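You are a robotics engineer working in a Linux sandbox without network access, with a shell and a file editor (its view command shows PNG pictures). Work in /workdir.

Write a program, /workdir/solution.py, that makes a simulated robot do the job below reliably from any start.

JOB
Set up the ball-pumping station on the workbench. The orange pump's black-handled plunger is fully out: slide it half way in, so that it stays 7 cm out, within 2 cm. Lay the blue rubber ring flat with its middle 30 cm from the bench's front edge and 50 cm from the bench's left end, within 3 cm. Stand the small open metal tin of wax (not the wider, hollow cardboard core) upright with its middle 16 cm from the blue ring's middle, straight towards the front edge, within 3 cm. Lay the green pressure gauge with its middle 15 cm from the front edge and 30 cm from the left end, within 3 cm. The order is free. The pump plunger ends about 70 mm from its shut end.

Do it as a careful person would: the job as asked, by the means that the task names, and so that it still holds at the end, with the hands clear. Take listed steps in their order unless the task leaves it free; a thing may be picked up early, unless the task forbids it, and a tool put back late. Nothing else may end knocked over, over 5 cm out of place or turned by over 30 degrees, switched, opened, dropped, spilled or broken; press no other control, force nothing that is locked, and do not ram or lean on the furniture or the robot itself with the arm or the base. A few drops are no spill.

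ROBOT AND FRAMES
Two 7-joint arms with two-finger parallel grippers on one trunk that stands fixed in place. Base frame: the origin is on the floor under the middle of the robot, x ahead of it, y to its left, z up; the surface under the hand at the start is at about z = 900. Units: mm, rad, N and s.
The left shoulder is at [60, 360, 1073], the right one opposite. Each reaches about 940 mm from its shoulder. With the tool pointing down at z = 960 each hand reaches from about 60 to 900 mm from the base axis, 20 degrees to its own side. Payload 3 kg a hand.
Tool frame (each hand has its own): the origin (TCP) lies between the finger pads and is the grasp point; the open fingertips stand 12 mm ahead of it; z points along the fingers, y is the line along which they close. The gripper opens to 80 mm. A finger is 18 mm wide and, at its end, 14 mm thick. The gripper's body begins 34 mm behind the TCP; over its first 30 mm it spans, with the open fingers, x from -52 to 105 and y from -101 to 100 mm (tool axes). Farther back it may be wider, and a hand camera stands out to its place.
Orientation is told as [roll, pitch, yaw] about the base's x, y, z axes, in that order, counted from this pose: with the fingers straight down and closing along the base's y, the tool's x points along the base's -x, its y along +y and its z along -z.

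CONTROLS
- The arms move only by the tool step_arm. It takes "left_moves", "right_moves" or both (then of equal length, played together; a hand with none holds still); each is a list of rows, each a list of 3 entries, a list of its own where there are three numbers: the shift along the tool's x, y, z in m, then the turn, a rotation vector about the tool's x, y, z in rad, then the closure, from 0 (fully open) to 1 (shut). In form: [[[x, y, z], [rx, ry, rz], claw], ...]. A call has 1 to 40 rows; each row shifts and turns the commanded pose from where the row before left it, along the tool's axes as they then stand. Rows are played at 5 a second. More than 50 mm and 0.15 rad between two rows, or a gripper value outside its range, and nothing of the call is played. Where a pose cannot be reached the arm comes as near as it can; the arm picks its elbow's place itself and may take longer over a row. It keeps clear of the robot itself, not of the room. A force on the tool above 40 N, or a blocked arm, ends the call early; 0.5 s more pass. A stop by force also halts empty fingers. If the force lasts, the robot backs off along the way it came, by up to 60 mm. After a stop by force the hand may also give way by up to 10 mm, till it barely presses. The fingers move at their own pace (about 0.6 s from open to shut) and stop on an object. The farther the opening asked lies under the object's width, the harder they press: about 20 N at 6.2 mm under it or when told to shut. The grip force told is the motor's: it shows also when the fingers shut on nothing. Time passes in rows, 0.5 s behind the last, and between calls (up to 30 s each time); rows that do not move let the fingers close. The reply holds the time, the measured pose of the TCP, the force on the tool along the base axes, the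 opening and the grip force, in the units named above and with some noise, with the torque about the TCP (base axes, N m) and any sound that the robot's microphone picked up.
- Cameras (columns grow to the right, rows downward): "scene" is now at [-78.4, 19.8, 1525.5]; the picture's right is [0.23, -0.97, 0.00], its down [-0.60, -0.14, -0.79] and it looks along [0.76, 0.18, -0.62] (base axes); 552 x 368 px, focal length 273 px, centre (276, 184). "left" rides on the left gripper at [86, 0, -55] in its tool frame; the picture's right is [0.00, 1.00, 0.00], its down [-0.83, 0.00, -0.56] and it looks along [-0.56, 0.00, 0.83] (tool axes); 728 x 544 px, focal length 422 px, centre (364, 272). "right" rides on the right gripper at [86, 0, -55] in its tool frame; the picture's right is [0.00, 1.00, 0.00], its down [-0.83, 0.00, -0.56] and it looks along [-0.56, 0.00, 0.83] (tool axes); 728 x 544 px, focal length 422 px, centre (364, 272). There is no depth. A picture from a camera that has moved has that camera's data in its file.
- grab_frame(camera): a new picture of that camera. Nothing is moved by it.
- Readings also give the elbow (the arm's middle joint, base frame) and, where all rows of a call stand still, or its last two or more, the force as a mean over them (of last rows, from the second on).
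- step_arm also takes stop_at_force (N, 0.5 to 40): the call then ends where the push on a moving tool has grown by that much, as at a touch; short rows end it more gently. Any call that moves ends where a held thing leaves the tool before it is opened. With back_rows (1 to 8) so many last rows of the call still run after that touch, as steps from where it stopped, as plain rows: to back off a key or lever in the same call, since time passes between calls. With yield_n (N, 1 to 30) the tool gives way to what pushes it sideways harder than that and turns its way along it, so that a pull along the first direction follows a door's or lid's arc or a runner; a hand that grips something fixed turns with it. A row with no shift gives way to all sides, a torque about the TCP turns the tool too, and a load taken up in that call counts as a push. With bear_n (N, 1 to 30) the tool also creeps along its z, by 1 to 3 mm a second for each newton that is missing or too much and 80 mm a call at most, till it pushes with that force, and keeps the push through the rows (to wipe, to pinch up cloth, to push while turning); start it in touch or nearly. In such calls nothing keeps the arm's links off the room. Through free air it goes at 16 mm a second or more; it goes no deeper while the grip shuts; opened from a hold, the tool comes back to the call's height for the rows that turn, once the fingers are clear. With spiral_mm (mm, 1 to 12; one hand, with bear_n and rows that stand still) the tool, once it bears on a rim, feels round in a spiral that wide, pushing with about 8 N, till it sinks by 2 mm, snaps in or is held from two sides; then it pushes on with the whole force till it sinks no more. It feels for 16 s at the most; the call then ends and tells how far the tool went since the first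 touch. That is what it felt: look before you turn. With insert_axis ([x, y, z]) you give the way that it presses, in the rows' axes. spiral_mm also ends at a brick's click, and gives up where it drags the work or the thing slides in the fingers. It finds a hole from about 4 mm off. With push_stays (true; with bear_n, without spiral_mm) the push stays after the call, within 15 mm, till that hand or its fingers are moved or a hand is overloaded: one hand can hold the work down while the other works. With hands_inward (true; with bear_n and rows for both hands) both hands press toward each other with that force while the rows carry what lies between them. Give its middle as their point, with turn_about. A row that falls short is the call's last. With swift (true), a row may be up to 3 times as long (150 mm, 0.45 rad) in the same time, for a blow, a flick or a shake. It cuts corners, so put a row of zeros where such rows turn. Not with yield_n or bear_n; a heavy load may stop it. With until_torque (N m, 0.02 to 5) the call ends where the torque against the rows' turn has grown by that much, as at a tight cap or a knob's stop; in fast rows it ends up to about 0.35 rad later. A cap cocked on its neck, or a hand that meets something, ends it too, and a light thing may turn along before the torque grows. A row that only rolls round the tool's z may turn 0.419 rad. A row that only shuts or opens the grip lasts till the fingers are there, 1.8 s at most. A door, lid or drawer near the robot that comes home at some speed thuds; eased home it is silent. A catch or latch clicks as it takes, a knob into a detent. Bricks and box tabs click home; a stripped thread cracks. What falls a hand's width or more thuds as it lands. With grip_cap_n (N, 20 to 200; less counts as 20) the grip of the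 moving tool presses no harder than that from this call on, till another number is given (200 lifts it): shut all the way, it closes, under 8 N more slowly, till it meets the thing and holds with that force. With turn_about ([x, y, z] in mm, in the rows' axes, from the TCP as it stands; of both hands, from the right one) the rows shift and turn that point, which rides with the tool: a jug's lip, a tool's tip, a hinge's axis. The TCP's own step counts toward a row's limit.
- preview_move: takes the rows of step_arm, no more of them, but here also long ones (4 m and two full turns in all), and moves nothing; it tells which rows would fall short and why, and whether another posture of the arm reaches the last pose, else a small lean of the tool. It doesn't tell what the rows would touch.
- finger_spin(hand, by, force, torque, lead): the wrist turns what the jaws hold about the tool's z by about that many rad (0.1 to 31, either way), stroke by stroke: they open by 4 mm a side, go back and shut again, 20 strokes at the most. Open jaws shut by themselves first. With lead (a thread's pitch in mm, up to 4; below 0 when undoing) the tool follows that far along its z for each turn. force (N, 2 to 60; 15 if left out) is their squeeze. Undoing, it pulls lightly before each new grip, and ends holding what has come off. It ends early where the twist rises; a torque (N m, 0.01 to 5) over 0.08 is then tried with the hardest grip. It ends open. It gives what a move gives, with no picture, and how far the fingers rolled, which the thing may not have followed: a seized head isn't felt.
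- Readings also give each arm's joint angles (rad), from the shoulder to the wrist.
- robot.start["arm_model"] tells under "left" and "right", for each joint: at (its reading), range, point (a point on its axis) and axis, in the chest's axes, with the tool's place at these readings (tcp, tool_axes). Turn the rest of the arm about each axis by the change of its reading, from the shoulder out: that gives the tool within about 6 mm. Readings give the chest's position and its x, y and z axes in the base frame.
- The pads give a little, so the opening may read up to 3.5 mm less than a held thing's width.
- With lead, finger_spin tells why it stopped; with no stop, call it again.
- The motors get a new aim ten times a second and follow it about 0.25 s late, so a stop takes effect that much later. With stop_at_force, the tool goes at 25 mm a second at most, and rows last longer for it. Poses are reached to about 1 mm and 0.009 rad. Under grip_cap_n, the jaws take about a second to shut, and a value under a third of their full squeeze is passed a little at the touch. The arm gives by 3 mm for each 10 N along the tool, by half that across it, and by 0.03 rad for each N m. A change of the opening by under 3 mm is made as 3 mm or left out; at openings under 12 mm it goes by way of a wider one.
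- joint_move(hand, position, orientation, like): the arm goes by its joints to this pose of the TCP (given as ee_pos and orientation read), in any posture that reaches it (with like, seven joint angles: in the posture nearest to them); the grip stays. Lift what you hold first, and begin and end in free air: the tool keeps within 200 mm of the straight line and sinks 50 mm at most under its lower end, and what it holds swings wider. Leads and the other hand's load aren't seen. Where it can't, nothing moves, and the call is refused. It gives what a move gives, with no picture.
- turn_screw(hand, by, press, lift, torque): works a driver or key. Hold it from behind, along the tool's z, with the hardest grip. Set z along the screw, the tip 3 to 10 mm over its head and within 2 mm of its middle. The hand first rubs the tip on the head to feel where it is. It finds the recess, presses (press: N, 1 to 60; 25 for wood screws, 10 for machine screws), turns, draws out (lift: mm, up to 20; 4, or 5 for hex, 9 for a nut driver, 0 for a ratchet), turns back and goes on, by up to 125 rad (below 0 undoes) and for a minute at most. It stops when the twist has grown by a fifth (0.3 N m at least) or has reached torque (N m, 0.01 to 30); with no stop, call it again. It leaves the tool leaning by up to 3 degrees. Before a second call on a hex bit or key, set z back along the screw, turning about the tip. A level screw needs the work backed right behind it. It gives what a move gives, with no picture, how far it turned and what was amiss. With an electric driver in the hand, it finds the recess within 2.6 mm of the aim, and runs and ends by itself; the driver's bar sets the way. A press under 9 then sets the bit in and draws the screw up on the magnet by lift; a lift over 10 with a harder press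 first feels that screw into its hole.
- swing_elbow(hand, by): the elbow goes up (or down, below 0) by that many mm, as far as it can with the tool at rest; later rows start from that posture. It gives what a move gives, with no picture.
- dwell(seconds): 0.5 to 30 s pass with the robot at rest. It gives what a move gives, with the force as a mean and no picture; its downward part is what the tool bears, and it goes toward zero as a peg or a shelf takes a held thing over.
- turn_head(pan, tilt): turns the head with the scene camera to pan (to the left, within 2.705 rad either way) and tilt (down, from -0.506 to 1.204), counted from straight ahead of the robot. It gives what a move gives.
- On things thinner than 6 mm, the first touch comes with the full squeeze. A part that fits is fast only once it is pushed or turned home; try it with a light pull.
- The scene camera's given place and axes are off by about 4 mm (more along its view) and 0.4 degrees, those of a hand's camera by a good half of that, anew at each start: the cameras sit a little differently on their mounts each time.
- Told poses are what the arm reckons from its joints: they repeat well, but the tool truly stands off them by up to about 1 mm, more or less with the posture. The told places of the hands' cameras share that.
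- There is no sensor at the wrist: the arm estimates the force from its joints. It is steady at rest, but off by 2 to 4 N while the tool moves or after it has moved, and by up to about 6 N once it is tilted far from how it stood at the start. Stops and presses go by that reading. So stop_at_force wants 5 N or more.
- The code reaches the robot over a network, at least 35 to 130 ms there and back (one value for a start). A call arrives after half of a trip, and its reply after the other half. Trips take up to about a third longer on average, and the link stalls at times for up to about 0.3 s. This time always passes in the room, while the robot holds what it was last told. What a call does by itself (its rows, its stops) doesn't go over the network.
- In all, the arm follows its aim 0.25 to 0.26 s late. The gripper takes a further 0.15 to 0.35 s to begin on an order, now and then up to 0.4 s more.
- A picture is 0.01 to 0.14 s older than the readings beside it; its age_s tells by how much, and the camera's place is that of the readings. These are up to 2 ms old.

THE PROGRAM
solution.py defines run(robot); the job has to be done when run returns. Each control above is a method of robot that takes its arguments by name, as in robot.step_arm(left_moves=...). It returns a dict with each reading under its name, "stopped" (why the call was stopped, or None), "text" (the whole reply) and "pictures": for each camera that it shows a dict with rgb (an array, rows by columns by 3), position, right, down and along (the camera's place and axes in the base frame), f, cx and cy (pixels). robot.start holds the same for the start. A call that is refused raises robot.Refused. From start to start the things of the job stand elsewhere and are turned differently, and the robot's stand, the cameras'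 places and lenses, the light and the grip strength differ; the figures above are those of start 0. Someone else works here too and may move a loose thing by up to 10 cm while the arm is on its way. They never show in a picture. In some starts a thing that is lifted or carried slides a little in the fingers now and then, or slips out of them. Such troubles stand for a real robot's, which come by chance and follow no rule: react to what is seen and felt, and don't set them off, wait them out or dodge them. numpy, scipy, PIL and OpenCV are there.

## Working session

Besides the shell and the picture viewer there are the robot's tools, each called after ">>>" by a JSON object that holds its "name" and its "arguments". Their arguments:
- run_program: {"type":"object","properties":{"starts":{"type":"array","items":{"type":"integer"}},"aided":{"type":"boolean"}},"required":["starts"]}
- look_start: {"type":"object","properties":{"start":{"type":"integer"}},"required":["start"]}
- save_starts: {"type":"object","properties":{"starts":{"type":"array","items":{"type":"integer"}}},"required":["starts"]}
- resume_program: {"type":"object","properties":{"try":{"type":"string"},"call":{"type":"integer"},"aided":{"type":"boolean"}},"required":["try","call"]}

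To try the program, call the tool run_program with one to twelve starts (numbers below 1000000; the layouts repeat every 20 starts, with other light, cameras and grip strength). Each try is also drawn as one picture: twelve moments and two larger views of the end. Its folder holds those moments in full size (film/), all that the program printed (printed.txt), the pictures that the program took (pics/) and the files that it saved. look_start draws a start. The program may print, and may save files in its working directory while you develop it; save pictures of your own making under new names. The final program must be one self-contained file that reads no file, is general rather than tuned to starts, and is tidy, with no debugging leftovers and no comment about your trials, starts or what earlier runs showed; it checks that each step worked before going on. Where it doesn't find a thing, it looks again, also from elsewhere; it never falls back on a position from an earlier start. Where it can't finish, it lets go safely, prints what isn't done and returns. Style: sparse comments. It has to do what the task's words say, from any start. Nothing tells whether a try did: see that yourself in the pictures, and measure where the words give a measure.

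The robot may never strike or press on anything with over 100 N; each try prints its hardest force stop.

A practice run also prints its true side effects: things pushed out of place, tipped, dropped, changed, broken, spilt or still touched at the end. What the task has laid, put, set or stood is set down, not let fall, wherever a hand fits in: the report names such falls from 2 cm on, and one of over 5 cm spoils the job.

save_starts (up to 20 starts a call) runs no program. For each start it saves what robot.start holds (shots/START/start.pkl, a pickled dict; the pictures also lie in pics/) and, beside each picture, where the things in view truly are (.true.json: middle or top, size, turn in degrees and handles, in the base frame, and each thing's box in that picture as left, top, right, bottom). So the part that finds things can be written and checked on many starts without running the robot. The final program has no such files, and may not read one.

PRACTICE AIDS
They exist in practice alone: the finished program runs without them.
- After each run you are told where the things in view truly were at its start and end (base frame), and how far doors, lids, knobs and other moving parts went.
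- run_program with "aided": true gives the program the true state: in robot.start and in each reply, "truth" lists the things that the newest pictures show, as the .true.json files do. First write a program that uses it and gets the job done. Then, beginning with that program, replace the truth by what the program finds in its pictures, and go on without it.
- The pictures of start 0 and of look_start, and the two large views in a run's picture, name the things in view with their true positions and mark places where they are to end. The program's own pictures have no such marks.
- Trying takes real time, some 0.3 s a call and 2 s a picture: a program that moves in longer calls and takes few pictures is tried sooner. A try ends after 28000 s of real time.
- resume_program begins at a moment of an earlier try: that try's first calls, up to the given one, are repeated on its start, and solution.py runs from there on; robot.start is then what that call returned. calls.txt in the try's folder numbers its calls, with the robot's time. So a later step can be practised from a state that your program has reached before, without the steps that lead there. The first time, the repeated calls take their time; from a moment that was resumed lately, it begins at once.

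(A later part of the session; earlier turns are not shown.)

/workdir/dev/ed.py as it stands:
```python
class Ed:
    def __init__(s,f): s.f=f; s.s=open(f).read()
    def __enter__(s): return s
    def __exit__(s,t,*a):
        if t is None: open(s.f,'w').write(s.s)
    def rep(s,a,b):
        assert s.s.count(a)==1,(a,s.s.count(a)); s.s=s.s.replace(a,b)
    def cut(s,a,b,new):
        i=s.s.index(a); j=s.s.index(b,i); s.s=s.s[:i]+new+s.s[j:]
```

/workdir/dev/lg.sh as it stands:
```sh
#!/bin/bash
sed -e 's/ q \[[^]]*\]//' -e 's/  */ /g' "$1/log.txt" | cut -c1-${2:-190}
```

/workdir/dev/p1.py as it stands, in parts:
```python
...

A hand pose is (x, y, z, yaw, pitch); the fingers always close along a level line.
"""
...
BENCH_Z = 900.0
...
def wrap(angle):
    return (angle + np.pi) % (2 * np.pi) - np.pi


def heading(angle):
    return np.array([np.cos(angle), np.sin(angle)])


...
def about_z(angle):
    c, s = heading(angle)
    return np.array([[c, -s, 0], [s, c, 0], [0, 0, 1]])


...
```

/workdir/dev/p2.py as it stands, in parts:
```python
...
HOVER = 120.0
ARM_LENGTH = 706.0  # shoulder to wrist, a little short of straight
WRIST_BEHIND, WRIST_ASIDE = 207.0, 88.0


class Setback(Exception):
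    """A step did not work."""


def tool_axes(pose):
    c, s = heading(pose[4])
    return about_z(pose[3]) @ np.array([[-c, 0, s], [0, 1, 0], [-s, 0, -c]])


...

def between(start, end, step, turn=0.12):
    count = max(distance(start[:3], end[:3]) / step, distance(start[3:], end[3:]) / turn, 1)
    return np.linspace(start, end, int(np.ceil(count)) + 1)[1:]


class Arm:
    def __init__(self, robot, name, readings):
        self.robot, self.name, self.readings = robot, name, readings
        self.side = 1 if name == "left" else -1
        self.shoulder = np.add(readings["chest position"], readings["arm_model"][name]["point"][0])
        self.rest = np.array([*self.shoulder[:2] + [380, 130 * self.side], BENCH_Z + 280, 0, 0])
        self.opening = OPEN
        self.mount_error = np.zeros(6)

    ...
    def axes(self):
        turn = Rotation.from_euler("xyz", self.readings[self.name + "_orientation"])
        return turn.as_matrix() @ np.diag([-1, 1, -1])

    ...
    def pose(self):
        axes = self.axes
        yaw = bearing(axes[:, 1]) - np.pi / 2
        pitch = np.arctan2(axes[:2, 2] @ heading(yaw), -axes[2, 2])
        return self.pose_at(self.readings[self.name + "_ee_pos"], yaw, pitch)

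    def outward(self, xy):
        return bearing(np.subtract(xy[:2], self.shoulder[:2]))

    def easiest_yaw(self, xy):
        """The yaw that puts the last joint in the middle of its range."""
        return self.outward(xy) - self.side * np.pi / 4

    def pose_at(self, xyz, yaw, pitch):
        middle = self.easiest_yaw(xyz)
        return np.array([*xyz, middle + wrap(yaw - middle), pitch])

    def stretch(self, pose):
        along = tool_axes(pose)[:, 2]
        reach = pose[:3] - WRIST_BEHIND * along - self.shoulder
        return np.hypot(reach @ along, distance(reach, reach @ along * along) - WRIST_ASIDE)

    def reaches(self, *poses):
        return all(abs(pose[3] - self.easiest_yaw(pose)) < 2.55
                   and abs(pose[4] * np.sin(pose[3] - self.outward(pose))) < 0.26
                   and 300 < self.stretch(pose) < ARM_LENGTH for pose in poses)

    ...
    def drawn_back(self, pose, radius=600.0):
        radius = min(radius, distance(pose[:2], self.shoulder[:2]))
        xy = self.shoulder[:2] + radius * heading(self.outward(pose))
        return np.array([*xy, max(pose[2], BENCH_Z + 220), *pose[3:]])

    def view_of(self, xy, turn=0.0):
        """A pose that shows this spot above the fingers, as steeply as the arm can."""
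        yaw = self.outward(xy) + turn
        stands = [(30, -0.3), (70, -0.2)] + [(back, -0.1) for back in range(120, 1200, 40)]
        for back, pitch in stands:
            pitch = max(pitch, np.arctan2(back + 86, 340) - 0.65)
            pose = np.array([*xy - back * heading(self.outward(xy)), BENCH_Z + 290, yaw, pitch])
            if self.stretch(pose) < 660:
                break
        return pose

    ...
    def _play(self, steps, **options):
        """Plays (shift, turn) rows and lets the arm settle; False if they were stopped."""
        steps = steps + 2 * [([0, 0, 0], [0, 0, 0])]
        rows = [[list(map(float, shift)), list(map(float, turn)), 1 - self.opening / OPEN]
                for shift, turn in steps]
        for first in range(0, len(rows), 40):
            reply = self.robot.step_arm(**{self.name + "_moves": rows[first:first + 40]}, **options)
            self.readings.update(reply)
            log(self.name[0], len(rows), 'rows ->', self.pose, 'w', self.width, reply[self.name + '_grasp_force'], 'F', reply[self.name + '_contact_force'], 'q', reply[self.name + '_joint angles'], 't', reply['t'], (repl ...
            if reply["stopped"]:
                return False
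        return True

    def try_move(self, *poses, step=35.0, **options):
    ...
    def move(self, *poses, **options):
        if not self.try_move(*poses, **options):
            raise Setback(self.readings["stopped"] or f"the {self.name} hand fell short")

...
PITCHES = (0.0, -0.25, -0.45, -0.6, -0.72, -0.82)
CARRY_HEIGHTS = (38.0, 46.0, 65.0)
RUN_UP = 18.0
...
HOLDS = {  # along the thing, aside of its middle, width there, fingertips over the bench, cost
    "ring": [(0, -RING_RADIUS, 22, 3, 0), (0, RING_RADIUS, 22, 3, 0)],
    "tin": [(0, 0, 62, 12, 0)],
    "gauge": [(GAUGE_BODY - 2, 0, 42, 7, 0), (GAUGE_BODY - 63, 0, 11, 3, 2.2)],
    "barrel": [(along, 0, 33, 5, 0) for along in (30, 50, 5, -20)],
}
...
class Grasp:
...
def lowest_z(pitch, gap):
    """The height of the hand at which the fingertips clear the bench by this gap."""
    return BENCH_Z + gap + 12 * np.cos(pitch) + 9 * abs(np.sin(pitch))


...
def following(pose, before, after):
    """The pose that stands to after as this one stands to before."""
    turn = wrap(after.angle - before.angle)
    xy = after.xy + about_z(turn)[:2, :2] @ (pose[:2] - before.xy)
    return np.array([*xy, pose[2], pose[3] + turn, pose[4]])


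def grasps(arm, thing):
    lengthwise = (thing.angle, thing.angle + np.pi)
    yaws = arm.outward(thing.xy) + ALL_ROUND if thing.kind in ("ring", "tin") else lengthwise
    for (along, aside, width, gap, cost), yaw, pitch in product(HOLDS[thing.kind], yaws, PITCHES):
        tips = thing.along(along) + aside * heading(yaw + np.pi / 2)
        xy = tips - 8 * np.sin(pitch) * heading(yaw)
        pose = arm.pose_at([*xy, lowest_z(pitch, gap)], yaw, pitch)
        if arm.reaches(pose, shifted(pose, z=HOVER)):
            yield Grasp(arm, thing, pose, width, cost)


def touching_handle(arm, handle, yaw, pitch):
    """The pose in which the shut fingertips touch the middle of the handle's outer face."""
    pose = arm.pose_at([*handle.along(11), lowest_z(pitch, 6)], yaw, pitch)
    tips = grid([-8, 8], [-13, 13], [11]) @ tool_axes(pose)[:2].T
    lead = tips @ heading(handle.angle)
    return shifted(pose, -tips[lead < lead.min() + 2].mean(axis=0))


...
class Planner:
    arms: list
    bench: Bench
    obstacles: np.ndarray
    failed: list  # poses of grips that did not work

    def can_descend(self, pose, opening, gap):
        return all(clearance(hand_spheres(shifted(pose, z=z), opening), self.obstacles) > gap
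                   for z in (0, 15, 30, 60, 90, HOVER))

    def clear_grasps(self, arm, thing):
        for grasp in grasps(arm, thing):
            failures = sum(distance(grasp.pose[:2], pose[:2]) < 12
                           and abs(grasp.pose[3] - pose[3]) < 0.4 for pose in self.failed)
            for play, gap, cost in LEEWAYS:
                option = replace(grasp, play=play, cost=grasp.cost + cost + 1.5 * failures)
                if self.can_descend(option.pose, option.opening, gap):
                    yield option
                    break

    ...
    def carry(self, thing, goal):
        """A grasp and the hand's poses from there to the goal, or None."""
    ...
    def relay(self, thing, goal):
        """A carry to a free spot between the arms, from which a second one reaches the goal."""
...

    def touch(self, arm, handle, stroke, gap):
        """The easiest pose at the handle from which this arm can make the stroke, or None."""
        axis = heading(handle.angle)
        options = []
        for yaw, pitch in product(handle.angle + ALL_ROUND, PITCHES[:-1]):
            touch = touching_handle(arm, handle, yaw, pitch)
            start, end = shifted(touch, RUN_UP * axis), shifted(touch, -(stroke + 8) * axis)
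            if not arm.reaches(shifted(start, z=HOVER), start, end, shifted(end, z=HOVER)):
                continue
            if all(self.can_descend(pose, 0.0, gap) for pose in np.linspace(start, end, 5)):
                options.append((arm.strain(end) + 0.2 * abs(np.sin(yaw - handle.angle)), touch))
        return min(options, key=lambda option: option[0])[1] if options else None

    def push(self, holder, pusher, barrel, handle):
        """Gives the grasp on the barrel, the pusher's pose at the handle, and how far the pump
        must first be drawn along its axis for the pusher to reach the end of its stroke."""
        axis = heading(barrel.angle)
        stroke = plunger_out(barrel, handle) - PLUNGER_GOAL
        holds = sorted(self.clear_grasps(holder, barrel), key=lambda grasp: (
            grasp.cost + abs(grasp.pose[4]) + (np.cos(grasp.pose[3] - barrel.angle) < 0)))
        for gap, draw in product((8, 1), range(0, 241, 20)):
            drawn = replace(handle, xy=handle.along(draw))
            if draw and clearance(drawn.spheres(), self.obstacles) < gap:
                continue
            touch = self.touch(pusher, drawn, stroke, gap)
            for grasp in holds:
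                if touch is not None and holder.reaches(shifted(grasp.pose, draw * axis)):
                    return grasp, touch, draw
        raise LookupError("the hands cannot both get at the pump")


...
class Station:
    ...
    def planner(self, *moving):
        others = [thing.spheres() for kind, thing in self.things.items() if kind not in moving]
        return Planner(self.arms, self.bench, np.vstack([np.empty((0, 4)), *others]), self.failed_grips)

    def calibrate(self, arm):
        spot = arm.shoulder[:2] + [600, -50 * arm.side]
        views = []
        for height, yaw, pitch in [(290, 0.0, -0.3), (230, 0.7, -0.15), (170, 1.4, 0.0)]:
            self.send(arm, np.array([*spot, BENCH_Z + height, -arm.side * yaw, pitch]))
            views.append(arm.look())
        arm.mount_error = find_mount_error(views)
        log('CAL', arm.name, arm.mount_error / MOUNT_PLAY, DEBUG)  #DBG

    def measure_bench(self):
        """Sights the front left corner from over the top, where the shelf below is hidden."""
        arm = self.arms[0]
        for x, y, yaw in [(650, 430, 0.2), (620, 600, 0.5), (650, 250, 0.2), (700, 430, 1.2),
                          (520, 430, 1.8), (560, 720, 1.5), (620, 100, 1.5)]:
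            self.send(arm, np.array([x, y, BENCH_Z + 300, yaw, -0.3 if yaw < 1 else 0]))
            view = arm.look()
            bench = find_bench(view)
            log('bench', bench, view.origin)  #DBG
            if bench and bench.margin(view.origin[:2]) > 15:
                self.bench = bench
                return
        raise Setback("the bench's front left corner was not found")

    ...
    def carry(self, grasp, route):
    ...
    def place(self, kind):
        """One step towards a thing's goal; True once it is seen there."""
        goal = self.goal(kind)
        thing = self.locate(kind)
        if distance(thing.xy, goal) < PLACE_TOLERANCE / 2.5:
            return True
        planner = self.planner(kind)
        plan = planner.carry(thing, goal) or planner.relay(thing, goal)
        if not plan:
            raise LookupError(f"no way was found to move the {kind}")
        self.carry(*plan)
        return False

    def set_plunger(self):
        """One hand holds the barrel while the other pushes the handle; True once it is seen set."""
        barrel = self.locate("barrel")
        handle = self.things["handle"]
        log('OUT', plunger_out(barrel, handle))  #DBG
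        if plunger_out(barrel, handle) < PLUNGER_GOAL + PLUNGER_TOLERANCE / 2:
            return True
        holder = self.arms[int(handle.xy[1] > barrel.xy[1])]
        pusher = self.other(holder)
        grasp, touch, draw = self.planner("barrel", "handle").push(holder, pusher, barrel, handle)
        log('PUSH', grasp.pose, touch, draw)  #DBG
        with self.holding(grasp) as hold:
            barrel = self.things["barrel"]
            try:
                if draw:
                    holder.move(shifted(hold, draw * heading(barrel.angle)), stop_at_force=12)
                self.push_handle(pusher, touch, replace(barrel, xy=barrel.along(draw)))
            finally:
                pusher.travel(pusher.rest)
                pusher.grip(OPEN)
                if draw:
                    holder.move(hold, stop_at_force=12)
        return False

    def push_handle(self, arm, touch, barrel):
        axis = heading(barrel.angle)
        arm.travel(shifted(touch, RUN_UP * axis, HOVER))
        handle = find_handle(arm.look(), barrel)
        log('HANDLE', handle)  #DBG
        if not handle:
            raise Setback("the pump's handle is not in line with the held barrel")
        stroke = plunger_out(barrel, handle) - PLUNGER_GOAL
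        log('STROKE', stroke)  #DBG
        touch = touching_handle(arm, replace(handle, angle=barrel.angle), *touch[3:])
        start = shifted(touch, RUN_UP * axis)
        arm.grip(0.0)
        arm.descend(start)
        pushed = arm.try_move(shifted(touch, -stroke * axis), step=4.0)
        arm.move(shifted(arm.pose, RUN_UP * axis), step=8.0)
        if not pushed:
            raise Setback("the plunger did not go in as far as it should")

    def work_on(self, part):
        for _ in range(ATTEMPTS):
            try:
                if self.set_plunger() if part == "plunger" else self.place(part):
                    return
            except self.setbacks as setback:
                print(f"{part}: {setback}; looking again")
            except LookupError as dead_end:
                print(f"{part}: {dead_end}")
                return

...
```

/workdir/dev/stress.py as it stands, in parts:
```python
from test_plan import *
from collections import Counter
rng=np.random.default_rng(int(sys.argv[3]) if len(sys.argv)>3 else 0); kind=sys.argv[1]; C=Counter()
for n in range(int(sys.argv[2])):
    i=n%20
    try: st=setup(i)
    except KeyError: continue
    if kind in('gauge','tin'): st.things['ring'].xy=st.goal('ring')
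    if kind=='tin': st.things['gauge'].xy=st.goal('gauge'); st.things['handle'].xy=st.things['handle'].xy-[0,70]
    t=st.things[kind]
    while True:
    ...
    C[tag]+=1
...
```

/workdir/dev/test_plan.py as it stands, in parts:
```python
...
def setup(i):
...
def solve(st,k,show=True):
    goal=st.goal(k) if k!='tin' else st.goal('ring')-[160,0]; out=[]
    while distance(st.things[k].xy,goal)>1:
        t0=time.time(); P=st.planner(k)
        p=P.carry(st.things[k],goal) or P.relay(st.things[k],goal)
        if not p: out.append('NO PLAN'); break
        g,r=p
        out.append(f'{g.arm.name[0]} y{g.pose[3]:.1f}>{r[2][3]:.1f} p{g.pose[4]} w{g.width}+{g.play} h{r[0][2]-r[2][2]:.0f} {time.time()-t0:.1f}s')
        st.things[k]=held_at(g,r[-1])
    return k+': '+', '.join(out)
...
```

```bash
cd /workdir && python - <<'E'
from dev.ed import Ed
with Ed('dev/p2.py') as e:
    e.rep('''        return Planner(self.arms, self.bench, np.vstack([np.empty((0, 4)), *others]), self.failed_grips)
''','''        obstacles = np.vstack([np.empty((0, 4)), *others])
        return Planner(self.arms, self.bench, obstacles, self.failed_grips)
''')
    e.rep('''    """A step did not work."""
''','''    """A step did not work, and is worth another attempt."""


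class DeadEnd(Exception):
    """A part of the job cannot go on as things stand."""
''')
    e.s=e.s.replace('LookupError','DeadEnd')
    e.rep('''                if self.set_plunger() if part == "plunger" else self.place(part):
                    return
''','''                done = self.set_plunger() if part == "plunger" else self.place(part)
                if done:
                    return
''')
    e.rep('''    """One hand holds the barrel while the other pushes the handle; True once it is seen set."""''','''    """One hand holds the barrel, the other pushes the handle; True once no push is needed."""''')
E
cat dev/p1.py dev/p2.py > solution.py
cat > dev/combo.py <<'E'
from test_plan import *
for i in (0,11):
  for f,l in [(550,600),(550,800),(450,600),(450,800),(500,550),(500,700)]:
    st=setup(i); d=np.array([f,l])-st.bench.corner; st.bench.corner=st.bench.corner+d
    for t in st.things.values(): t.xy=t.xy+d
    o=[solve(st,'ring'),solve(st,'gauge')]
    try: r=st.planner('barrel','handle').push(st.arms[1],st.arms[0],st.things['barrel'],st.things['handle']); o.append(f'push {r[0].pose[3:]} {r[1][3:]} {r[2]}')
    except DeadEnd: o.append('NO PUSH')
    st.things['handle'].xy=st.things['handle'].xy-[0,70]
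    print(i,f,l,' | '.join(o+[solve(st,'tin')]))
E
cd dev; python combo.py | sed -E 's/ [0-9.]+s//g; s/ w[0-9]+\+11//g; s/ h38//g'; cd ..; cat dev/p1.py dev/p2.py | sed 's/range(0, 241, 20)/range(60, 241, 20)/' > solution.py
```

```text
0 550 600 ring: l y-2.8>-2.8 p-0.25 | gauge: r y1.6>1.6 p0.0, l y-1.6>-1.6 p0.0 | push [1.57 0.  ] [-3.4  -0.72] 60 | tin: r y3.4>3.4 p-0.6
0 550 800 ring: l y-1.5>-1.5 p0.0 | gauge: l y-1.6>-1.6 p0.0 | push [1.57 0.  ] [-3.4  -0.45] 0 | tin: l y-3.5>-3.3 p-0.72
0 450 600 ring: l y-0.8>-0.8 p0.0 | gauge: r y1.6>1.6 p0.0, l y-1.6>-1.6 p0.0 | push [1.57 0.  ] [-3.67 -0.72] 0 | tin: r y3.4>3.4 p-0.25
0 450 800 ring: l y-0.3>-0.3 p0.0 | gauge: l y-1.6>-1.6 p0.0 | push [1.57 0.  ] [-1.83  0.  ] 0 | tin: l y-3.2>-3.2 p-0.25
0 500 550 ring: l y-2.1>-2.1 p0.0 | gauge: r y1.6>1.6 p0.0, l y-1.6>-1.6 p0.0 | push [1.57 0.  ] [-3.67 -0.72] 40 | tin: r y3.4>3.4 p-0.45
0 500 700 ring: l y-0.9>-0.9 p0.0 | gauge: l y-1.6>-1.6 p0.0 | push [1.57 0.  ] [-3.67 -0.6 ] 0 | tin: r y3.5>3.5 p-0.6
11 550 600 ring: l y-2.8>-2.8 p-0.25 | gauge: NO PLAN | push [1.57 0.  ] [-3.4  -0.72] 60 | tin: r y3.4>3.4 p-0.6
11 550 800 ring: l y-1.5>-1.5 p0.0 | gauge: NO PLAN | push [1.57 0.  ] [-3.4  -0.45] 0 | tin: l y-3.5>-3.3 p-0.72
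11 450 600 ring: l y-0.8>-0.8 p0.0 | gauge: r y1.6>1.6 p0.0 w42+9 h46, l y-1.6>-1.6 p0.0 | push [1.57 0.  ] [-3.67 -0.72] 0 | tin: r y3.4>3.4 p-0.25
11 450 800 ring: l y-0.3>-0.3 p0.0 | gauge: r y1.6>1.6 p0.0 w42+9 h46, l y-1.6>-1.6 p0.0 | push [1.57 0.  ] [-1.83  0.  ] 0 | tin: l y-3.2>-3.2 p-0.25
11 500 550 ring: l y-2.1>-2.1 p0.0 | gauge: r y1.6>1.6 p0.0 w42+9 h46, l y-1.6>-1.6 p0.0 | push [1.57 0.  ] [-3.67 -0.72] 40 | tin: r y3.4>3.4 p-0.45
11 500 700 ring: l y-0.9>-0.9 p0.0 | gauge: r y1.6>1.6 p0.0 w42+9 h46, l y-1.6>-1.6 p0.0 | push [1.57 0.  ] [-3.67 -0.6 ] 0 | tin: r y3.5>3.5 p-0.6
```

>>> {"name": "run_program", "arguments": {"starts": [68]}}

```text
start 68: the program ran to its end; ended at 443 s after 197 calls; force stops 0; side effects: none; picture: runs/014_start68/film.png
truly, at the start (base frame, mm): pump plunger middle [800.0, -132.0, 916.0], slid to 140.0 (shut 0.0, open 140.0); ball ring middle [702.0, -75.0, 911.0], turned 180.0 degrees; free end of the workbench top [925.0, 335.0, 900.0], turned 180.0 degrees; open wax tin middle [920.0, -80.0, 921.0], turned 180.0 degrees; pressure gauge middle [588.0, -237.0, 911.0], turned 180.0 degrees; bleed button middle [588.0, -189.0, 925.0], slid to -0.0 (shut 0.0, open 3.0); ball pump middle [800.0, -405.0, 916.0], turned 180.0 degrees
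truly, at the end (base frame, mm): pump plunger middle [798.0, -200.0, 916.0], slid to 71.7 (shut 0.0, open 140.0); ball ring middle [852.0, 148.0, 911.0], turned 180.0 degrees; free end of the workbench top [925.0, 335.0, 900.0], turned 180.0 degrees; open wax tin middle [693.0, 146.0, 921.0], turned 172.0 degrees; pressure gauge middle [700.0, 345.0, 911.0], turned -179.0 degrees; bleed button middle [699.0, 392.0, 925.0], slid to -0.0 (shut 0.0, open 3.0)
truly, parts that move: pump plunger slides from 0 (shut) to 140 (open) mm: 140 at the start, 71.7 to 140 on the way, 71.7 at the end; bleed button slides from 0 (shut) to 3 (open) mm: -0 at the start, -0 to -0 on the way, -0 at the end
ring: stopped in row 7 (left hand): the held thing left the tool; the commanded pose is now the measured one; looking again
tin: stopped in row 7 (right hand): the held thing left the tool; the commanded pose is now the measured one; looking again
tin: stopped in row 3 (left hand): the held thing left the tool; the commanded pose is now the measured one; looking again
The station is set up.
```

```bash
cd /workdir && python - <<'E'
from dev.ed import Ed
with Ed('dev/p1.py') as e:
    e.rep('A hand pose is (x, y, z, yaw, pitch); the fingers always close along a level line.','A hand pose is (x, y, z, yaw, pitch, roll); with no roll, the fingers close along a level line.')
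with Ed('dev/p2.py') as e:
    e.cut('def tool_axes(pose):','def between(','''def hand_pose(xy, z, yaw, pitch=0.0, roll=0.0):
    return np.array([*xy, z, yaw, pitch, roll], float)


def tool_axes(pose):
    yaw, pitch, roll = pose[3:]
    return Rotation.from_euler("ZXY", [yaw, roll, -pitch]).as_matrix() @ FINGERS_DOWN


def shifted(pose, xy=(0, 0), z=0.0):
    return pose + hand_pose(xy, z, 0)


''')
    e.rep('''WRIST_BEHIND, WRIST_ASIDE = 207.0, 88.0
''','''WRIST_BEHIND, WRIST_ASIDE = 207.0, 88.0
FINGERS_DOWN = np.diag([-1, 1, -1])
''')
    e.rep('turn.as_matrix() @ np.diag([-1, 1, -1])','turn.as_matrix() @ FINGERS_DOWN')
    e.rep('np.array([*self.shoulder[:2] + [380, 130 * self.side], BENCH_Z + 280, 0, 0])','hand_pose(self.shoulder[:2] + [380, 130 * self.side], BENCH_Z + 280, 0)')
    e.cut('''        axes = self.axes
        yaw = bearing''','''    def outward(''','''        yaw, roll, pitch = Rotation.from_matrix(self.axes @ FINGERS_DOWN).as_euler("ZXY")
        *xy, z = self.readings[self.name + "_ee_pos"]
        return self.pose_at(xy, z, yaw, -pitch, roll)

''')
    e.cut('    def pose_at(','    def stretch(','''    def pose_at(self, xy, z, yaw, pitch, roll=0.0):
        middle = self.easiest_yaw(xy)
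        return hand_pose(xy, z, middle + wrap(yaw - middle), pitch, roll)

''')
    e.rep('return np.array([*xy, max(pose[2], BENCH_Z + 220), *pose[3:]])','return hand_pose(xy, max(pose[2], BENCH_Z + 220), *pose[3:])')
    e.rep('pose = np.array([*xy - back * heading(self.outward(xy)), BENCH_Z + 290, yaw, pitch])','pose = hand_pose(xy - back * heading(self.outward(xy)), BENCH_Z + 290, yaw, pitch)')
    e.rep('return np.array([*xy, pose[2], pose[3] + turn, pose[4]])','return hand_pose(xy, pose[2], pose[3] + turn, *pose[4:])')
    e.cut('''    for (along, aside, width, gap, cost), yaw, pitch in product(''','def touching_handle','''    rolls = ROLLS if thing.kind == "gauge" else [0.0]
    for hold, yaw, pitch, roll in product(HOLDS[thing.kind], yaws, PITCHES, rolls):
        along, aside, width, gap, cost = hold
        tips = thing.along(along) + aside * heading(yaw + np.pi / 2)
        z = lowest_z(pitch, max(gap, 1 + (width / 2 + 23) * abs(roll)))
        pose = arm.pose_at(tips, z, yaw, pitch, roll)
        pose = shifted(pose, -8 * tool_axes(pose)[:2, 2])
        if arm.reaches(pose, shifted(pose, z=HOVER)):
            yield Grasp(arm, thing, pose, width, cost + 40 * abs(roll))


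''')
    e.rep('''CARRY_HEIGHTS = (38.0''','''ROLLS = (0.0, 0.12, -0.12, 0.24, -0.24)
CARRY_HEIGHTS = (38.0''')
    e.rep('pose = arm.pose_at([*handle.along(11), lowest_z(pitch, 6)], yaw, pitch)','pose = arm.pose_at(handle.along(11), lowest_z(pitch, 6), yaw, pitch)')
    e.rep('np.array([*spot, BENCH_Z + height, -arm.side * yaw, pitch])','hand_pose(spot, BENCH_Z + height, -arm.side * yaw, pitch)')
    e.rep('np.array([x, y, BENCH_Z + 300, yaw, -0.3 if yaw < 1 else 0])','hand_pose((x, y), BENCH_Z + 300, yaw, -0.3 if yaw < 1 else 0)')
    e.rep('*touch[3:])','*touch[3:5])')
E
cat dev/p1.py dev/p2.py > solution.py
python - <<'E'
from solution import *
p=hand_pose((1,2),3,0.7,-0.4,0); c,s=heading(p[4]); print(np.abs(tool_axes(p)-about_z(p[3])@np.array([[-c,0,s],[0,1,0],[-s,0,-c]])).max())
E
cd dev; sed -i 's/ p{g.pose\[4\]} / p{g.pose[4]},{g.pose[5]} /' test_plan.py; python combo.py | tail -6 | head -3| sed -E 's/ w[0-9]+\+11//g; s/ h38//g'; cd ..; python dev/test_plan.py 0 8 11 14; cat dev/p1.py dev/p2.py | sed 's/cost + 40 \* abs(roll))/cost + 40 * abs(roll + 0.24 * (arm.side < 0)))/' > solution.py
```

```text
1.1102230246251565e-16
11 550 600 ring: l y-2.8>-2.8 p-0.25,0.0 1.0s | gauge: r y1.6>1.6 p0.0,-0.24 w42+6 h46 0.6s, l y-1.6>-1.6 p0.0,0.0 0.3s | push [1.57 0.   0.  ] [-3.4  -0.72  0.  ] 60 | tin: r y3.4>3.4 p-0.6,0.0 0.2s
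11 550 800 ring: l y-1.5>-1.5 p0.0,0.0 1.0s | gauge: NO PLAN | push [1.57 0.   0.  ] [-3.4  -0.45  0.  ] 0 | tin: l y-3.5>-3.3 p-0.72,0.0 0.1s
11 450 600 ring: l y-0.8>-0.8 p0.0,0.0 1.2s | gauge: r y1.6>3.1 p-0.25,-0.24 w42+6 h46 0.4s | push [1.57 0.   0.  ] [-3.67 -0.72  0.  ] 0 | tin: r y3.4>3.4 p-0.25,0.0 0.2s
0 ring: l y-1.2>-1.2 p0.0,0.0 w22+11 h38 1.8s | gauge: l y-1.6>-1.6 p0.0,0.24 w42+11 h38 0.4s | push [1.57 0.   0.  ] [-3.67 -0.72  0.  ] 0 0.1s | tin: r y3.5>3.5 p-0.45,0.0 w62+11 h38 0.2s
8 ring: l y-1.6>-1.6 p0.0,0.0 w22+11 h38 1.0s | gauge: l y-1.6>-1.6 p0.0,0.12 w42+11 h38 0.3s | push [1.57 0.   0.  ] [-3.67 -0.72  0.  ] 0 0.1s | tin: r y3.5>3.5 p-0.72,0.0 w62+11 h38 0.2s
11 ring: l y-1.5>-1.5 p0.0,0.0 w22+11 h38 1.1s | gauge: r y1.6>1.6 p0.0,0.0 w42+9 h46 0.7s, l y-1.6>-1.6 p0.0,0.0 w42+11 h38 0.3s | push [1.57 0.   0.  ] [-3.67 -0.72  0.  ] 0 0.1s | tin: r y3.4>3.4 p-0.45,0.0 w62+11 h38 0.2s
14 ring: l y-1.2>-1.2 p0.0,0.0 w22+11 h38 1.2s | gauge: r y1.6>1.6 p0.0,0.0 w42+6 h38 0.8s, l y-1.6>-1.6 p0.0,0.0 w42+11 h38 0.3s | push [1.57 0.   0.  ] [-3.67 -0.72  0.  ] 0 0.1s | tin: r y3.5>3.5 p-0.45,0.0 w62+11 h38 0.2s
```

>>> {"name": "run_program", "arguments": {"starts": [171]}}

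```text
start 171: the program ran to its end; ended at 332 s after 135 calls; force stops 0; side effects: none; picture: runs/015_start171/film.png
truly, at the start (base frame, mm): pump plunger middle [750.0, -182.0, 916.0], slid to 140.0 (shut 0.0, open 140.0); ball ring middle [633.0, -147.0, 911.0], turned 180.0 degrees; free end of the workbench top [875.0, 285.0, 900.0], turned 180.0 degrees; open wax tin middle [870.0, -130.0, 921.0], turned 180.0 degrees; pressure gauge middle [821.0, -353.0, 911.0], turned 180.0 degrees; ball pump middle [750.0, -455.0, 916.0], turned 180.0 degrees; bleed button middle [821.0, -305.0, 925.0], slid to -0.0 (shut 0.0, open 3.0); empty tape core middle [810.0, -520.0, 925.0], turned 180.0 degrees
truly, at the end (base frame, mm): pump plunger middle [750.0, -251.0, 916.0], slid to 70.2 (shut 0.0, open 140.0); ball ring middle [801.0, 102.0, 911.0], turned -178.0 degrees; free end of the workbench top [875.0, 285.0, 900.0], turned 180.0 degrees; open wax tin middle [643.0, 101.0, 921.0], turned 180.0 degrees; pressure gauge middle [651.0, 294.0, 911.0], turned -176.0 degrees; bleed button middle [648.0, 341.0, 925.0], slid to -0.0 (shut 0.0, open 3.0); ball pump middle [750.0, -455.0, 916.0], turned 180.0 degrees
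truly, parts that move: pump plunger slides from 0 (shut) to 140 (open) mm: 140 at the start, 70.2 to 140 on the way, 70.2 at the end; bleed button slides from 0 (shut) to 3 (open) mm: -0 at the start, -0 to -0 on the way, -0 at the end
The station is set up.
```

```bash
cd /workdir && dev/lg.sh runs/015_start171 140 | grep -A12 -m1 "PLAN gauge"; python - <<'E'
from dev.ed import Ed
with Ed('dev/p2.py') as e:
    e.rep('def grasps(arm, thing):','def grasps(arm, thing, rolls):')
    e.rep('''    rolls = ROLLS if thing.kind == "gauge" else [0.0]
''','')
    e.rep('for grasp in grasps(arm, thing):','for grasp in grasps(arm, thing, self.rolls):')
    e.rep('''    failed: list  # poses of grips that did not work
''','''    failed: list  # poses of grips that did not work
    rolls: tuple = (0.0,)
''')
    e.rep('''    def touch(self, arm''','''    def move(self, thing, goal):
        """The next carry towards the goal; the hand rolls only for what it cannot get otherwise."""
        for planner in (self, replace(self, rolls=ROLLS)):
            plan = planner.carry(thing, goal) or planner.relay(thing, goal)
            if plan:
                return plan
        raise DeadEnd(f"no way was found to move the {thing.kind}")

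    def touch(self, arm''')
    e.cut('''        planner = self.planner(kind)
''','''        return False

    def set_plunger''','''        self.carry(*self.planner(kind).move(thing, goal))
''')
E
cat dev/p1.py dev/p2.py > solution.py; python dev/test_plan.py 0 8 | cut -c1-200; cd dev; sed -i 's/i=n%20/i=n%20 if len(sys.argv)<5 else int(sys.argv[4])/' stress.py; timeout 500 python stress.py gauge 40 1 11 | grep -v "w11" | cut -c1-150; cd ..; cat dev/p1.py dev/p2.py | grep -v '#DBG' > dev/final.py;  awk 'length>100 {print NR": "$0}' dev/final.py; sed -n '/^# -* arms/,/^# -* planning/p' dev/final.py
```

```text
PLAN gauge right [ 823.05 -332.79 923.56 1.63 0. -0.24] [597.37 12.87 923.56 1.63 0. -0.24] [ 590.21 -199.96 969.56] 60 630.0 528.0
r 23 rows -> [ 822.8 -333.3 1042.4 1.63 0.01 -0.24] w 80.0 0.1 F [0.4, -0.6, 0.8] t 96.8 
AGAIN Thing(kind='gauge', xy=array([ 820.24, -344.11]), angle=np.float64(1.5685116175001115), lift=0.0) 
r 23 rows -> [ 819. -330.9 959.8 1.57 -0. -0.24] w 60.0 0.0 F [1.0, -0.5, 2.1] t 102.2 
r 12 rows -> [ 818.3 -331.1 923.7 1.57 -0. -0.25] w 60.0 0.1 F [1.1, -0.1, 1.3] t 105.4 
r 5 rows -> [ 818.4 -331.1 923.6 1.57 -0. -0.25] w 43.2 32.9 F [1.2, -0.1, 1.3] t 107.2 
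r 5 rows -> [ 818.4 -331.4 969.4 1.56 0.01 -0.23] w 43.2 32.8 F [0.6, 0.1, -0.9] t 108.8 
r 17 rows -> [ 590.9 -199.4 969.1 1.62 0. -0.24] w 43.2 33.0 F [3.5, -0.8, 0.2] t 112.8 
r 14 rows -> [596.7 12.2 969.8 1.63 -0. -0.25] w 43.2 33.3 F [1.6, -0.3, -0.2] t 116.2 
r 14 rows -> [597.2 14.1 923.5 1.63 -0. -0.24] w 43.2 32.6 F [0.9, -0.5, 3.6] t 119.5 
r 5 rows -> [597.4 13.6 922.6 1.63 -0. -0.24] w 61.2 0.0 F [0.7, 0.0, 1.8] t 121.5 
r 7 rows -> [ 597. 12.7 1030.5 1.63 -0. -0.24] w 61.2 0.0 F [0.2, 0.6, -0.4] t 123.5 
r 5 rows -> [ 597.1 12.7 1030.4 1.63 -0. -0.24] w 80.0 0.0 F [0.3, 0.7, -0.3] t 125.5 
0 ring: l y-1.2>-1.2 p0.0,0.0 w22+11 h38 1.9s | gauge: r y1.6>1.6 p0.0,0.0 w42+11 h38 0.4s, l y-1.6>-1.6 p0.0,0.0 w42+11 h38 0.2s | push [1.57 0.   0.  ] [-3.67 -0.72  0.  ] 0 0.1s | tin: r y3.5>3.5 p
8 ring: l y-1.6>-1.6 p0.0,0.0 w22+11 h38 1.0s | gauge: r y1.6>1.6 p0.0,0.0 w42+11 h38 0.3s, l y-1.6>-1.6 p0.0,0.0 w42+11 h38 0.2s | push [1.57 0.   0.  ] [-3.67 -0.72  0.  ] 0 0.1s | tin: r y3.5>3.5 p
11 [ 889. -366.] 1.36 96 gauge: NO PLAN
11 [ 836. -403.] 1.45 45 gauge: NO PLAN
11 [ 866. -295.] 1.51 68 gauge: NO PLAN
11 [ 851. -297.] 1.85 60 gauge: NO PLAN
11 [ 874. -298.] 1.64 71 gauge: NO PLAN
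11 [ 842. -389.] 1.68 49 gauge: NO PLAN
11 [ 852. -264.] 1.75 37 gauge: NO PLAN
11 [ 866. -320.] 1.78 79 gauge: NO PLAN
11 [ 887. -409.] 1.55 99 gauge: NO PLAN
11 [ 877. -343.] 1.66 89 gauge: NO PLAN
11 [ 865. -416.] 1.44 74 gauge: NO PLAN
11 [ 878. -266.] 1.56 39 gauge: NO PLAN
11 [ 889. -404.] 1.67 96 gauge: NO PLAN
11 [ 904. -311.] 1.77 87 gauge: NO PLAN
11 [ 856. -272.] 1.51 46 gauge: NO PLAN
11 [ 877. -286.] 1.5 59 gauge: NO PLAN
11 [ 862. -408.] 1.71 67 gauge: NO PLAN
11 [ 837. -414.] 1.45 46 gauge: NO PLAN
11 [ 885. -281.] 1.71 55 gauge: NO PLAN
11 [ 873. -348.] 1.73 82 gauge: NO PLAN
11 [ 890. -357.] 1.44 99 gauge: NO PLAN
11 [ 915. -336.] 1.45 112 gauge: NO PLAN
11 [ 848. -417.] 1.65 56 gauge: NO PLAN
Counter({'none': 23, 'ok': 11, 'stem': 6})
# ---------------------------------------------------------------- arms

OPEN = 80.0
HOVER = 120.0
ARM_LENGTH = 706.0  # shoulder to wrist, a little short of straight
WRIST_BEHIND, WRIST_ASIDE = 207.0, 88.0
FINGERS_DOWN = np.diag([-1, 1, -1])


class Setback(Exception):
    """A step did not work, and is worth another attempt."""


class DeadEnd(Exception):
    """A part of the job cannot go on as things stand."""


def hand_pose(xy, z, yaw, pitch=0.0, roll=0.0):
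    return np.array([*xy, z, yaw, pitch, roll], float)


def tool_axes(pose):
    yaw, pitch, roll = pose[3:]
    return Rotation.from_euler("ZXY", [yaw, roll, -pitch]).as_matrix() @ FINGERS_DOWN


def shifted(pose, xy=(0, 0), z=0.0):
    return pose + hand_pose(xy, z, 0)


def between(start, end, step, turn=0.12):
    count = max(distance(start[:3], end[:3]) / step, distance(start[3:], end[3:]) / turn, 1)
    return np.linspace(start, end, int(np.ceil(count)) + 1)[1:]


class Arm:
    def __init__(self, robot, name, readings):
        self.robot, self.name, self.readings = robot, name, readings
        self.side = 1 if name == "left" else -1
        self.shoulder = np.add(readings["chest position"], readings["arm_model"][name]["point"][0])
        self.rest = hand_pose(self.shoulder[:2] + [380, 130 * self.side], BENCH_Z + 280, 0)
        self.opening = OPEN
        self.mount_error = np.zeros(6)

    @property
    def width(self):
        return self.readings[self.name + "_width"]

    @property
    def axes(self):
        turn = Rotation.from_euler("xyz", self.readings[self.name + "_orientation"])
        return turn.as_matrix() @ FINGERS_DOWN

    @property
    def pose(self):
        yaw, roll, pitch = Rotation.from_matrix(self.axes @ FINGERS_DOWN).as_euler("ZXY")
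        *xy, z = self.readings[self.name + "_ee_pos"]
        return self.pose_at(xy, z, yaw, -pitch, roll)

    def outward(self, xy):
        return bearing(np.subtract(xy[:2], self.shoulder[:2]))

    def easiest_yaw(self, xy):
        """The yaw that puts the last joint in the middle of its range."""
        return self.outward(xy) - self.side * np.pi / 4

    def pose_at(self, xy, z, yaw, pitch, roll=0.0):
        middle = self.easiest_yaw(xy)
        return hand_pose(xy, z, middle + wrap(yaw - middle), pitch, roll)

    def stretch(self, pose):
        along = tool_axes(pose)[:, 2]
        reach = pose[:3] - WRIST_BEHIND * along - self.shoulder
        return np.hypot(reach @ along, distance(reach, reach @ along * along) - WRIST_ASIDE)

    def reaches(self, *poses):
        return all(abs(pose[3] - self.easiest_yaw(pose)) < 2.55
                   and abs(pose[4] * np.sin(pose[3] - self.outward(pose))) < 0.26
                   and 300 < self.stretch(pose) < ARM_LENGTH for pose in poses)

    def strain(self, pose):
        return (max(self.stretch(pose) - 650, 0) / 40 + 2 * abs(pose[4])
                + 0.05 * abs(pose[3] - self.outward(pose)))

    def drawn_back(self, pose, radius=600.0):
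        radius = min(radius, distance(pose[:2], self.shoulder[:2]))
        xy = self.shoulder[:2] + radius * heading(self.outward(pose))
        return hand_pose(xy, max(pose[2], BENCH_Z + 220), *pose[3:])

    def view_of(self, xy, turn=0.0):
        """A pose that shows this spot above the fingers, as steeply as the arm can."""
        yaw = self.outward(xy) + turn
        stands = [(30, -0.3), (70, -0.2)] + [(back, -0.1) for back in range(120, 1200, 40)]
        for back, pitch in stands:
            pitch = max(pitch, np.arctan2(back + 86, 340) - 0.65)
            pose = hand_pose(xy - back * heading(self.outward(xy)), BENCH_Z + 290, yaw, pitch)
            if self.stretch(pose) < 660:
                break
        return pose

    def look(self):
        picture = self.robot.grab_frame(camera=self.name)["pictures"][self.name]
        return View(picture, self.width).corrected(self.mount_error)

    def _play(self, steps, **options):
        """Plays (shift, turn) rows and lets the arm settle; False if they were stopped."""
        steps = steps + 2 * [([0, 0, 0], [0, 0, 0])]
        rows = [[list(map(float, shift)), list(map(float, turn)), 1 - self.opening / OPEN]
                for shift, turn in steps]
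        for first in range(0, len(rows), 40):
            reply = self.robot.step_arm(**{self.name + "_moves": rows[first:first + 40]}, **options)
            self.readings.update(reply)
            if reply["stopped"]:
                return False
        return True

    def try_move(self, *poses, step=35.0, **options):
        last, axes, steps = self.pose, self.axes, []
        for end in poses:
            for pose in between(last, end, step):
                turn = Rotation.from_matrix(axes.T @ tool_axes(pose)).as_rotvec()
                steps.append(((pose - last)[:3] @ axes / 1000, turn))
                last, axes = pose, tool_axes(pose)
        return self._play(steps, **options) and distance(self.pose[:3], last[:3]) < 12

    def move(self, *poses, **options):
        if not self.try_move(*poses, **options):
            raise Setback(self.readings["stopped"] or f"the {self.name} hand fell short")

    def lower(self, pose):
        """Goes down until something resists twice; gives the height that is left."""
        for _ in range(2):
            self.try_move(pose, step=4.0, stop_at_force=7)
            if self.pose[2] - pose[2] < 2.5:
                break
        return self.pose[2] - pose[2]

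    def descend(self, pose):
        if self.lower(pose) > 4:
            raise Setback(f"the {self.name} hand met something on its way down")

    def rise(self):
        pose = self.pose
        if pose[2] < BENCH_Z + HOVER:
            self.move(shifted(pose, z=BENCH_Z + HOVER + 10 - pose[2]), step=25.0)

    def travel(self, pose):
        """Goes above the loose things; long ways and wide turns are made near the robot."""
        self.rise()
        start = self.pose
        if abs(pose[3] - start[3]) > 0.4 or distance(pose[:2], start[:2]) > 130:
            self.move(self.drawn_back(start), self.drawn_back(pose), pose)
        elif distance(pose[:3], start[:3]) > 5 or distance(pose[3:], start[3:]) > 0.03:
            self.move(pose)

    def grip(self, opening):
        self.opening = opening
        self._play(3 * [([0, 0, 0], [0, 0, 0])])
        return self.width


# ---------------------------------------------------------------- planning
```

```bash
cd /workdir/dev && python - <<'E'
from ed import Ed
with Ed('test_plan.py') as e:
    e.rep("        p=P.carry(st.things[k],goal) or P.relay(st.things[k],goal)\n","        try: p=P.move(st.things[k],goal)\n        except DeadEnd: p=None\n")
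E
timeout 500 python stress.py gauge 40 1 11 | grep -v "w11" | cut -c1-150; cd ..; cp dev/final.py solution.py; sed -n '/^# -* planning/,/^# -* the job/p' solution.py | sed -n '1,125p'; tail -5 solution.py; grep -n -i "debug\|FITS\|log(" solution.py
```

```text
11 [ 887. -409.] 1.55 99 gauge: NO PLAN
11 [ 904. -311.] 1.77 87 gauge: NO PLAN
11 [ 862. -408.] 1.71 67 gauge: NO PLAN
11 [ 885. -281.] 1.71 55 gauge: NO PLAN
11 [ 915. -336.] 1.45 112 gauge: NO PLAN
Counter({'ok': 28, 'stem': 7, 'none': 5})
# ---------------------------------------------------------------- planning

ALL_ROUND = np.arange(24) * np.pi / 12
PITCHES = (0.0, -0.25, -0.45, -0.6, -0.72, -0.82)
ROLLS = (0.0, 0.12, -0.12, 0.24, -0.24)
CARRY_HEIGHTS = (38.0, 46.0, 65.0)
RUN_UP = 18.0
LEEWAYS = ((11, 12, 0), (9, 6, 0.5), (6, 3, 1), (4, 1, 2.5))  # inside the fingers, outside, cost
HOLDS = {  # along the thing, aside of its middle, width there, fingertips over the bench, cost
    "ring": [(0, -RING_RADIUS, 22, 3, 0), (0, RING_RADIUS, 22, 3, 0)],
    "tin": [(0, 0, 62, 12, 0)],
    "gauge": [(GAUGE_BODY - 2, 0, 42, 7, 0), (GAUGE_BODY - 63, 0, 11, 3, 2.2)],
    "barrel": [(along, 0, 33, 5, 0) for along in (30, 50, 5, -20)],
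}
PALM = np.vstack([
    grid(span(-52, 32, 12), span(-101, 101, 12), [-34]),
    grid([-52, 32], span(-101, 101, 20), [-60, -85, -110]),
    grid(span(40, 105, 13), [-22, 0, 22], [-38, -85]),
    hoop(55, [-140, -200, -260], 0)[::4, :3],
])


@dataclass
class Grasp:
    arm: Arm
    thing: Thing
    pose: np.ndarray
    width: float
    cost: float
    play: float = 11.0  # between each open finger and the thing

    @property
    def opening(self):
        return min(OPEN, self.width + 2 * self.play)


def lowest_z(pitch, gap):
    """The height of the hand at which the fingertips clear the bench by this gap."""
    return BENCH_Z + gap + 12 * np.cos(pitch) + 9 * abs(np.sin(pitch))


@cache
def hand_points(opening):
    return np.vstack([PALM, finger_points(opening, 1), finger_points(opening, -1)])


def hand_spheres(pose, opening):
    return np.pad(hand_points(opening) @ tool_axes(pose).T + pose[:3], ((0, 0), (0, 1)))


def clearance(spheres, obstacles):
    gaps = cdist(spheres[:, :3], obstacles[:, :3]) - spheres[:, 3:] - obstacles[:, 3]
    return gaps.min(initial=np.inf)


def held_at(grasp, pose):
    """Where the grasped thing is when the hand has gone to this pose."""
    thing, turn = grasp.thing, pose[3] - grasp.pose[3]
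    xy = pose[:2] + about_z(turn)[:2, :2] @ (thing.xy - grasp.pose[:2])
    return Thing(thing.kind, xy, thing.angle + turn, pose[2] - grasp.pose[2])


def following(pose, before, after):
    """The pose that stands to after as this one stands to before."""
    turn = wrap(after.angle - before.angle)
    xy = after.xy + about_z(turn)[:2, :2] @ (pose[:2] - before.xy)
    return hand_pose(xy, pose[2], pose[3] + turn, *pose[4:])


def grasps(arm, thing, rolls):
    lengthwise = (thing.angle, thing.angle + np.pi)
    yaws = arm.outward(thing.xy) + ALL_ROUND if thing.kind in ("ring", "tin") else lengthwise
    for hold, yaw, pitch, roll in product(HOLDS[thing.kind], yaws, PITCHES, rolls):
        along, aside, width, gap, cost = hold
        tips = thing.along(along) + aside * heading(yaw + np.pi / 2)
        z = lowest_z(pitch, max(gap, 1 + (width / 2 + 23) * abs(roll)))
        pose = arm.pose_at(tips, z, yaw, pitch, roll)
        pose = shifted(pose, -8 * tool_axes(pose)[:2, 2])
        if arm.reaches(pose, shifted(pose, z=HOVER)):
            yield Grasp(arm, thing, pose, width, cost + 40 * abs(roll))


def touching_handle(arm, handle, yaw, pitch):
    """The pose in which the shut fingertips touch the middle of the handle's outer face."""
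    pose = arm.pose_at(handle.along(11), lowest_z(pitch, 6), yaw, pitch)
    tips = grid([-8, 8], [-13, 13], [11]) @ tool_axes(pose)[:2].T
    lead = tips @ heading(handle.angle)
    return shifted(pose, -tips[lead < lead.min() + 2].mean(axis=0))


@dataclass
class Planner:
    arms: list
    bench: Bench
    obstacles: np.ndarray
    failed: list  # poses of grips that did not work
    rolls: tuple = (0.0,)

    def can_descend(self, pose, opening, gap):
        return all(clearance(hand_spheres(shifted(pose, z=z), opening), self.obstacles) > gap
                   for z in (0, 15, 30, 60, 90, HOVER))

    def clear_grasps(self, arm, thing):
        for grasp in grasps(arm, thing, self.rolls):
            failures = sum(distance(grasp.pose[:2], pose[:2]) < 12
                           and abs(grasp.pose[3] - pose[3]) < 0.4 for pose in self.failed)
            for play, gap, cost in LEEWAYS:
                option = replace(grasp, play=play, cost=grasp.cost + cost + 1.5 * failures)
                if self.can_descend(option.pose, option.opening, gap):
                    yield option
                    break

    def route(self, grasp, place):
        """A low, short way with one bend, that leaves bare bench under the load where it can."""
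        pick = grasp.pose

        def way(bend, step):
            return [*between(pick, bend, step), *between(bend, place, step)]

        def crowding(pose):
            load = held_at(grasp, pose)
            room = clearance(load.spheres()[::3], self.obstacles)
            return max(45 - room, 85 - self.bench.margin(load.xy), 0) ** 2 / 400

        def cost(bend):
            arm.travel(arm.rest)
    except (DeadEnd, *station.setbacks) as setback:
        print(f"Stopped: {setback}")
    undone = [part for part, error in errors.items() if error > 1]
    print("Not done: " + ", ".join(undone) if undone else "The station is set up.")
229:    shade = np.log(8 + view.rgb[..., 1])
338:    top = np.log(8 + cv2.remap(view.rgb, pixels, None, cv2.INTER_LINEAR))
361:        if len(wax) < 1000 or top[row + half, column + half, 0] < np.log(70):
389:    """Fits a square corner to the outline of the wood; None unless both edges are in sight."""
```

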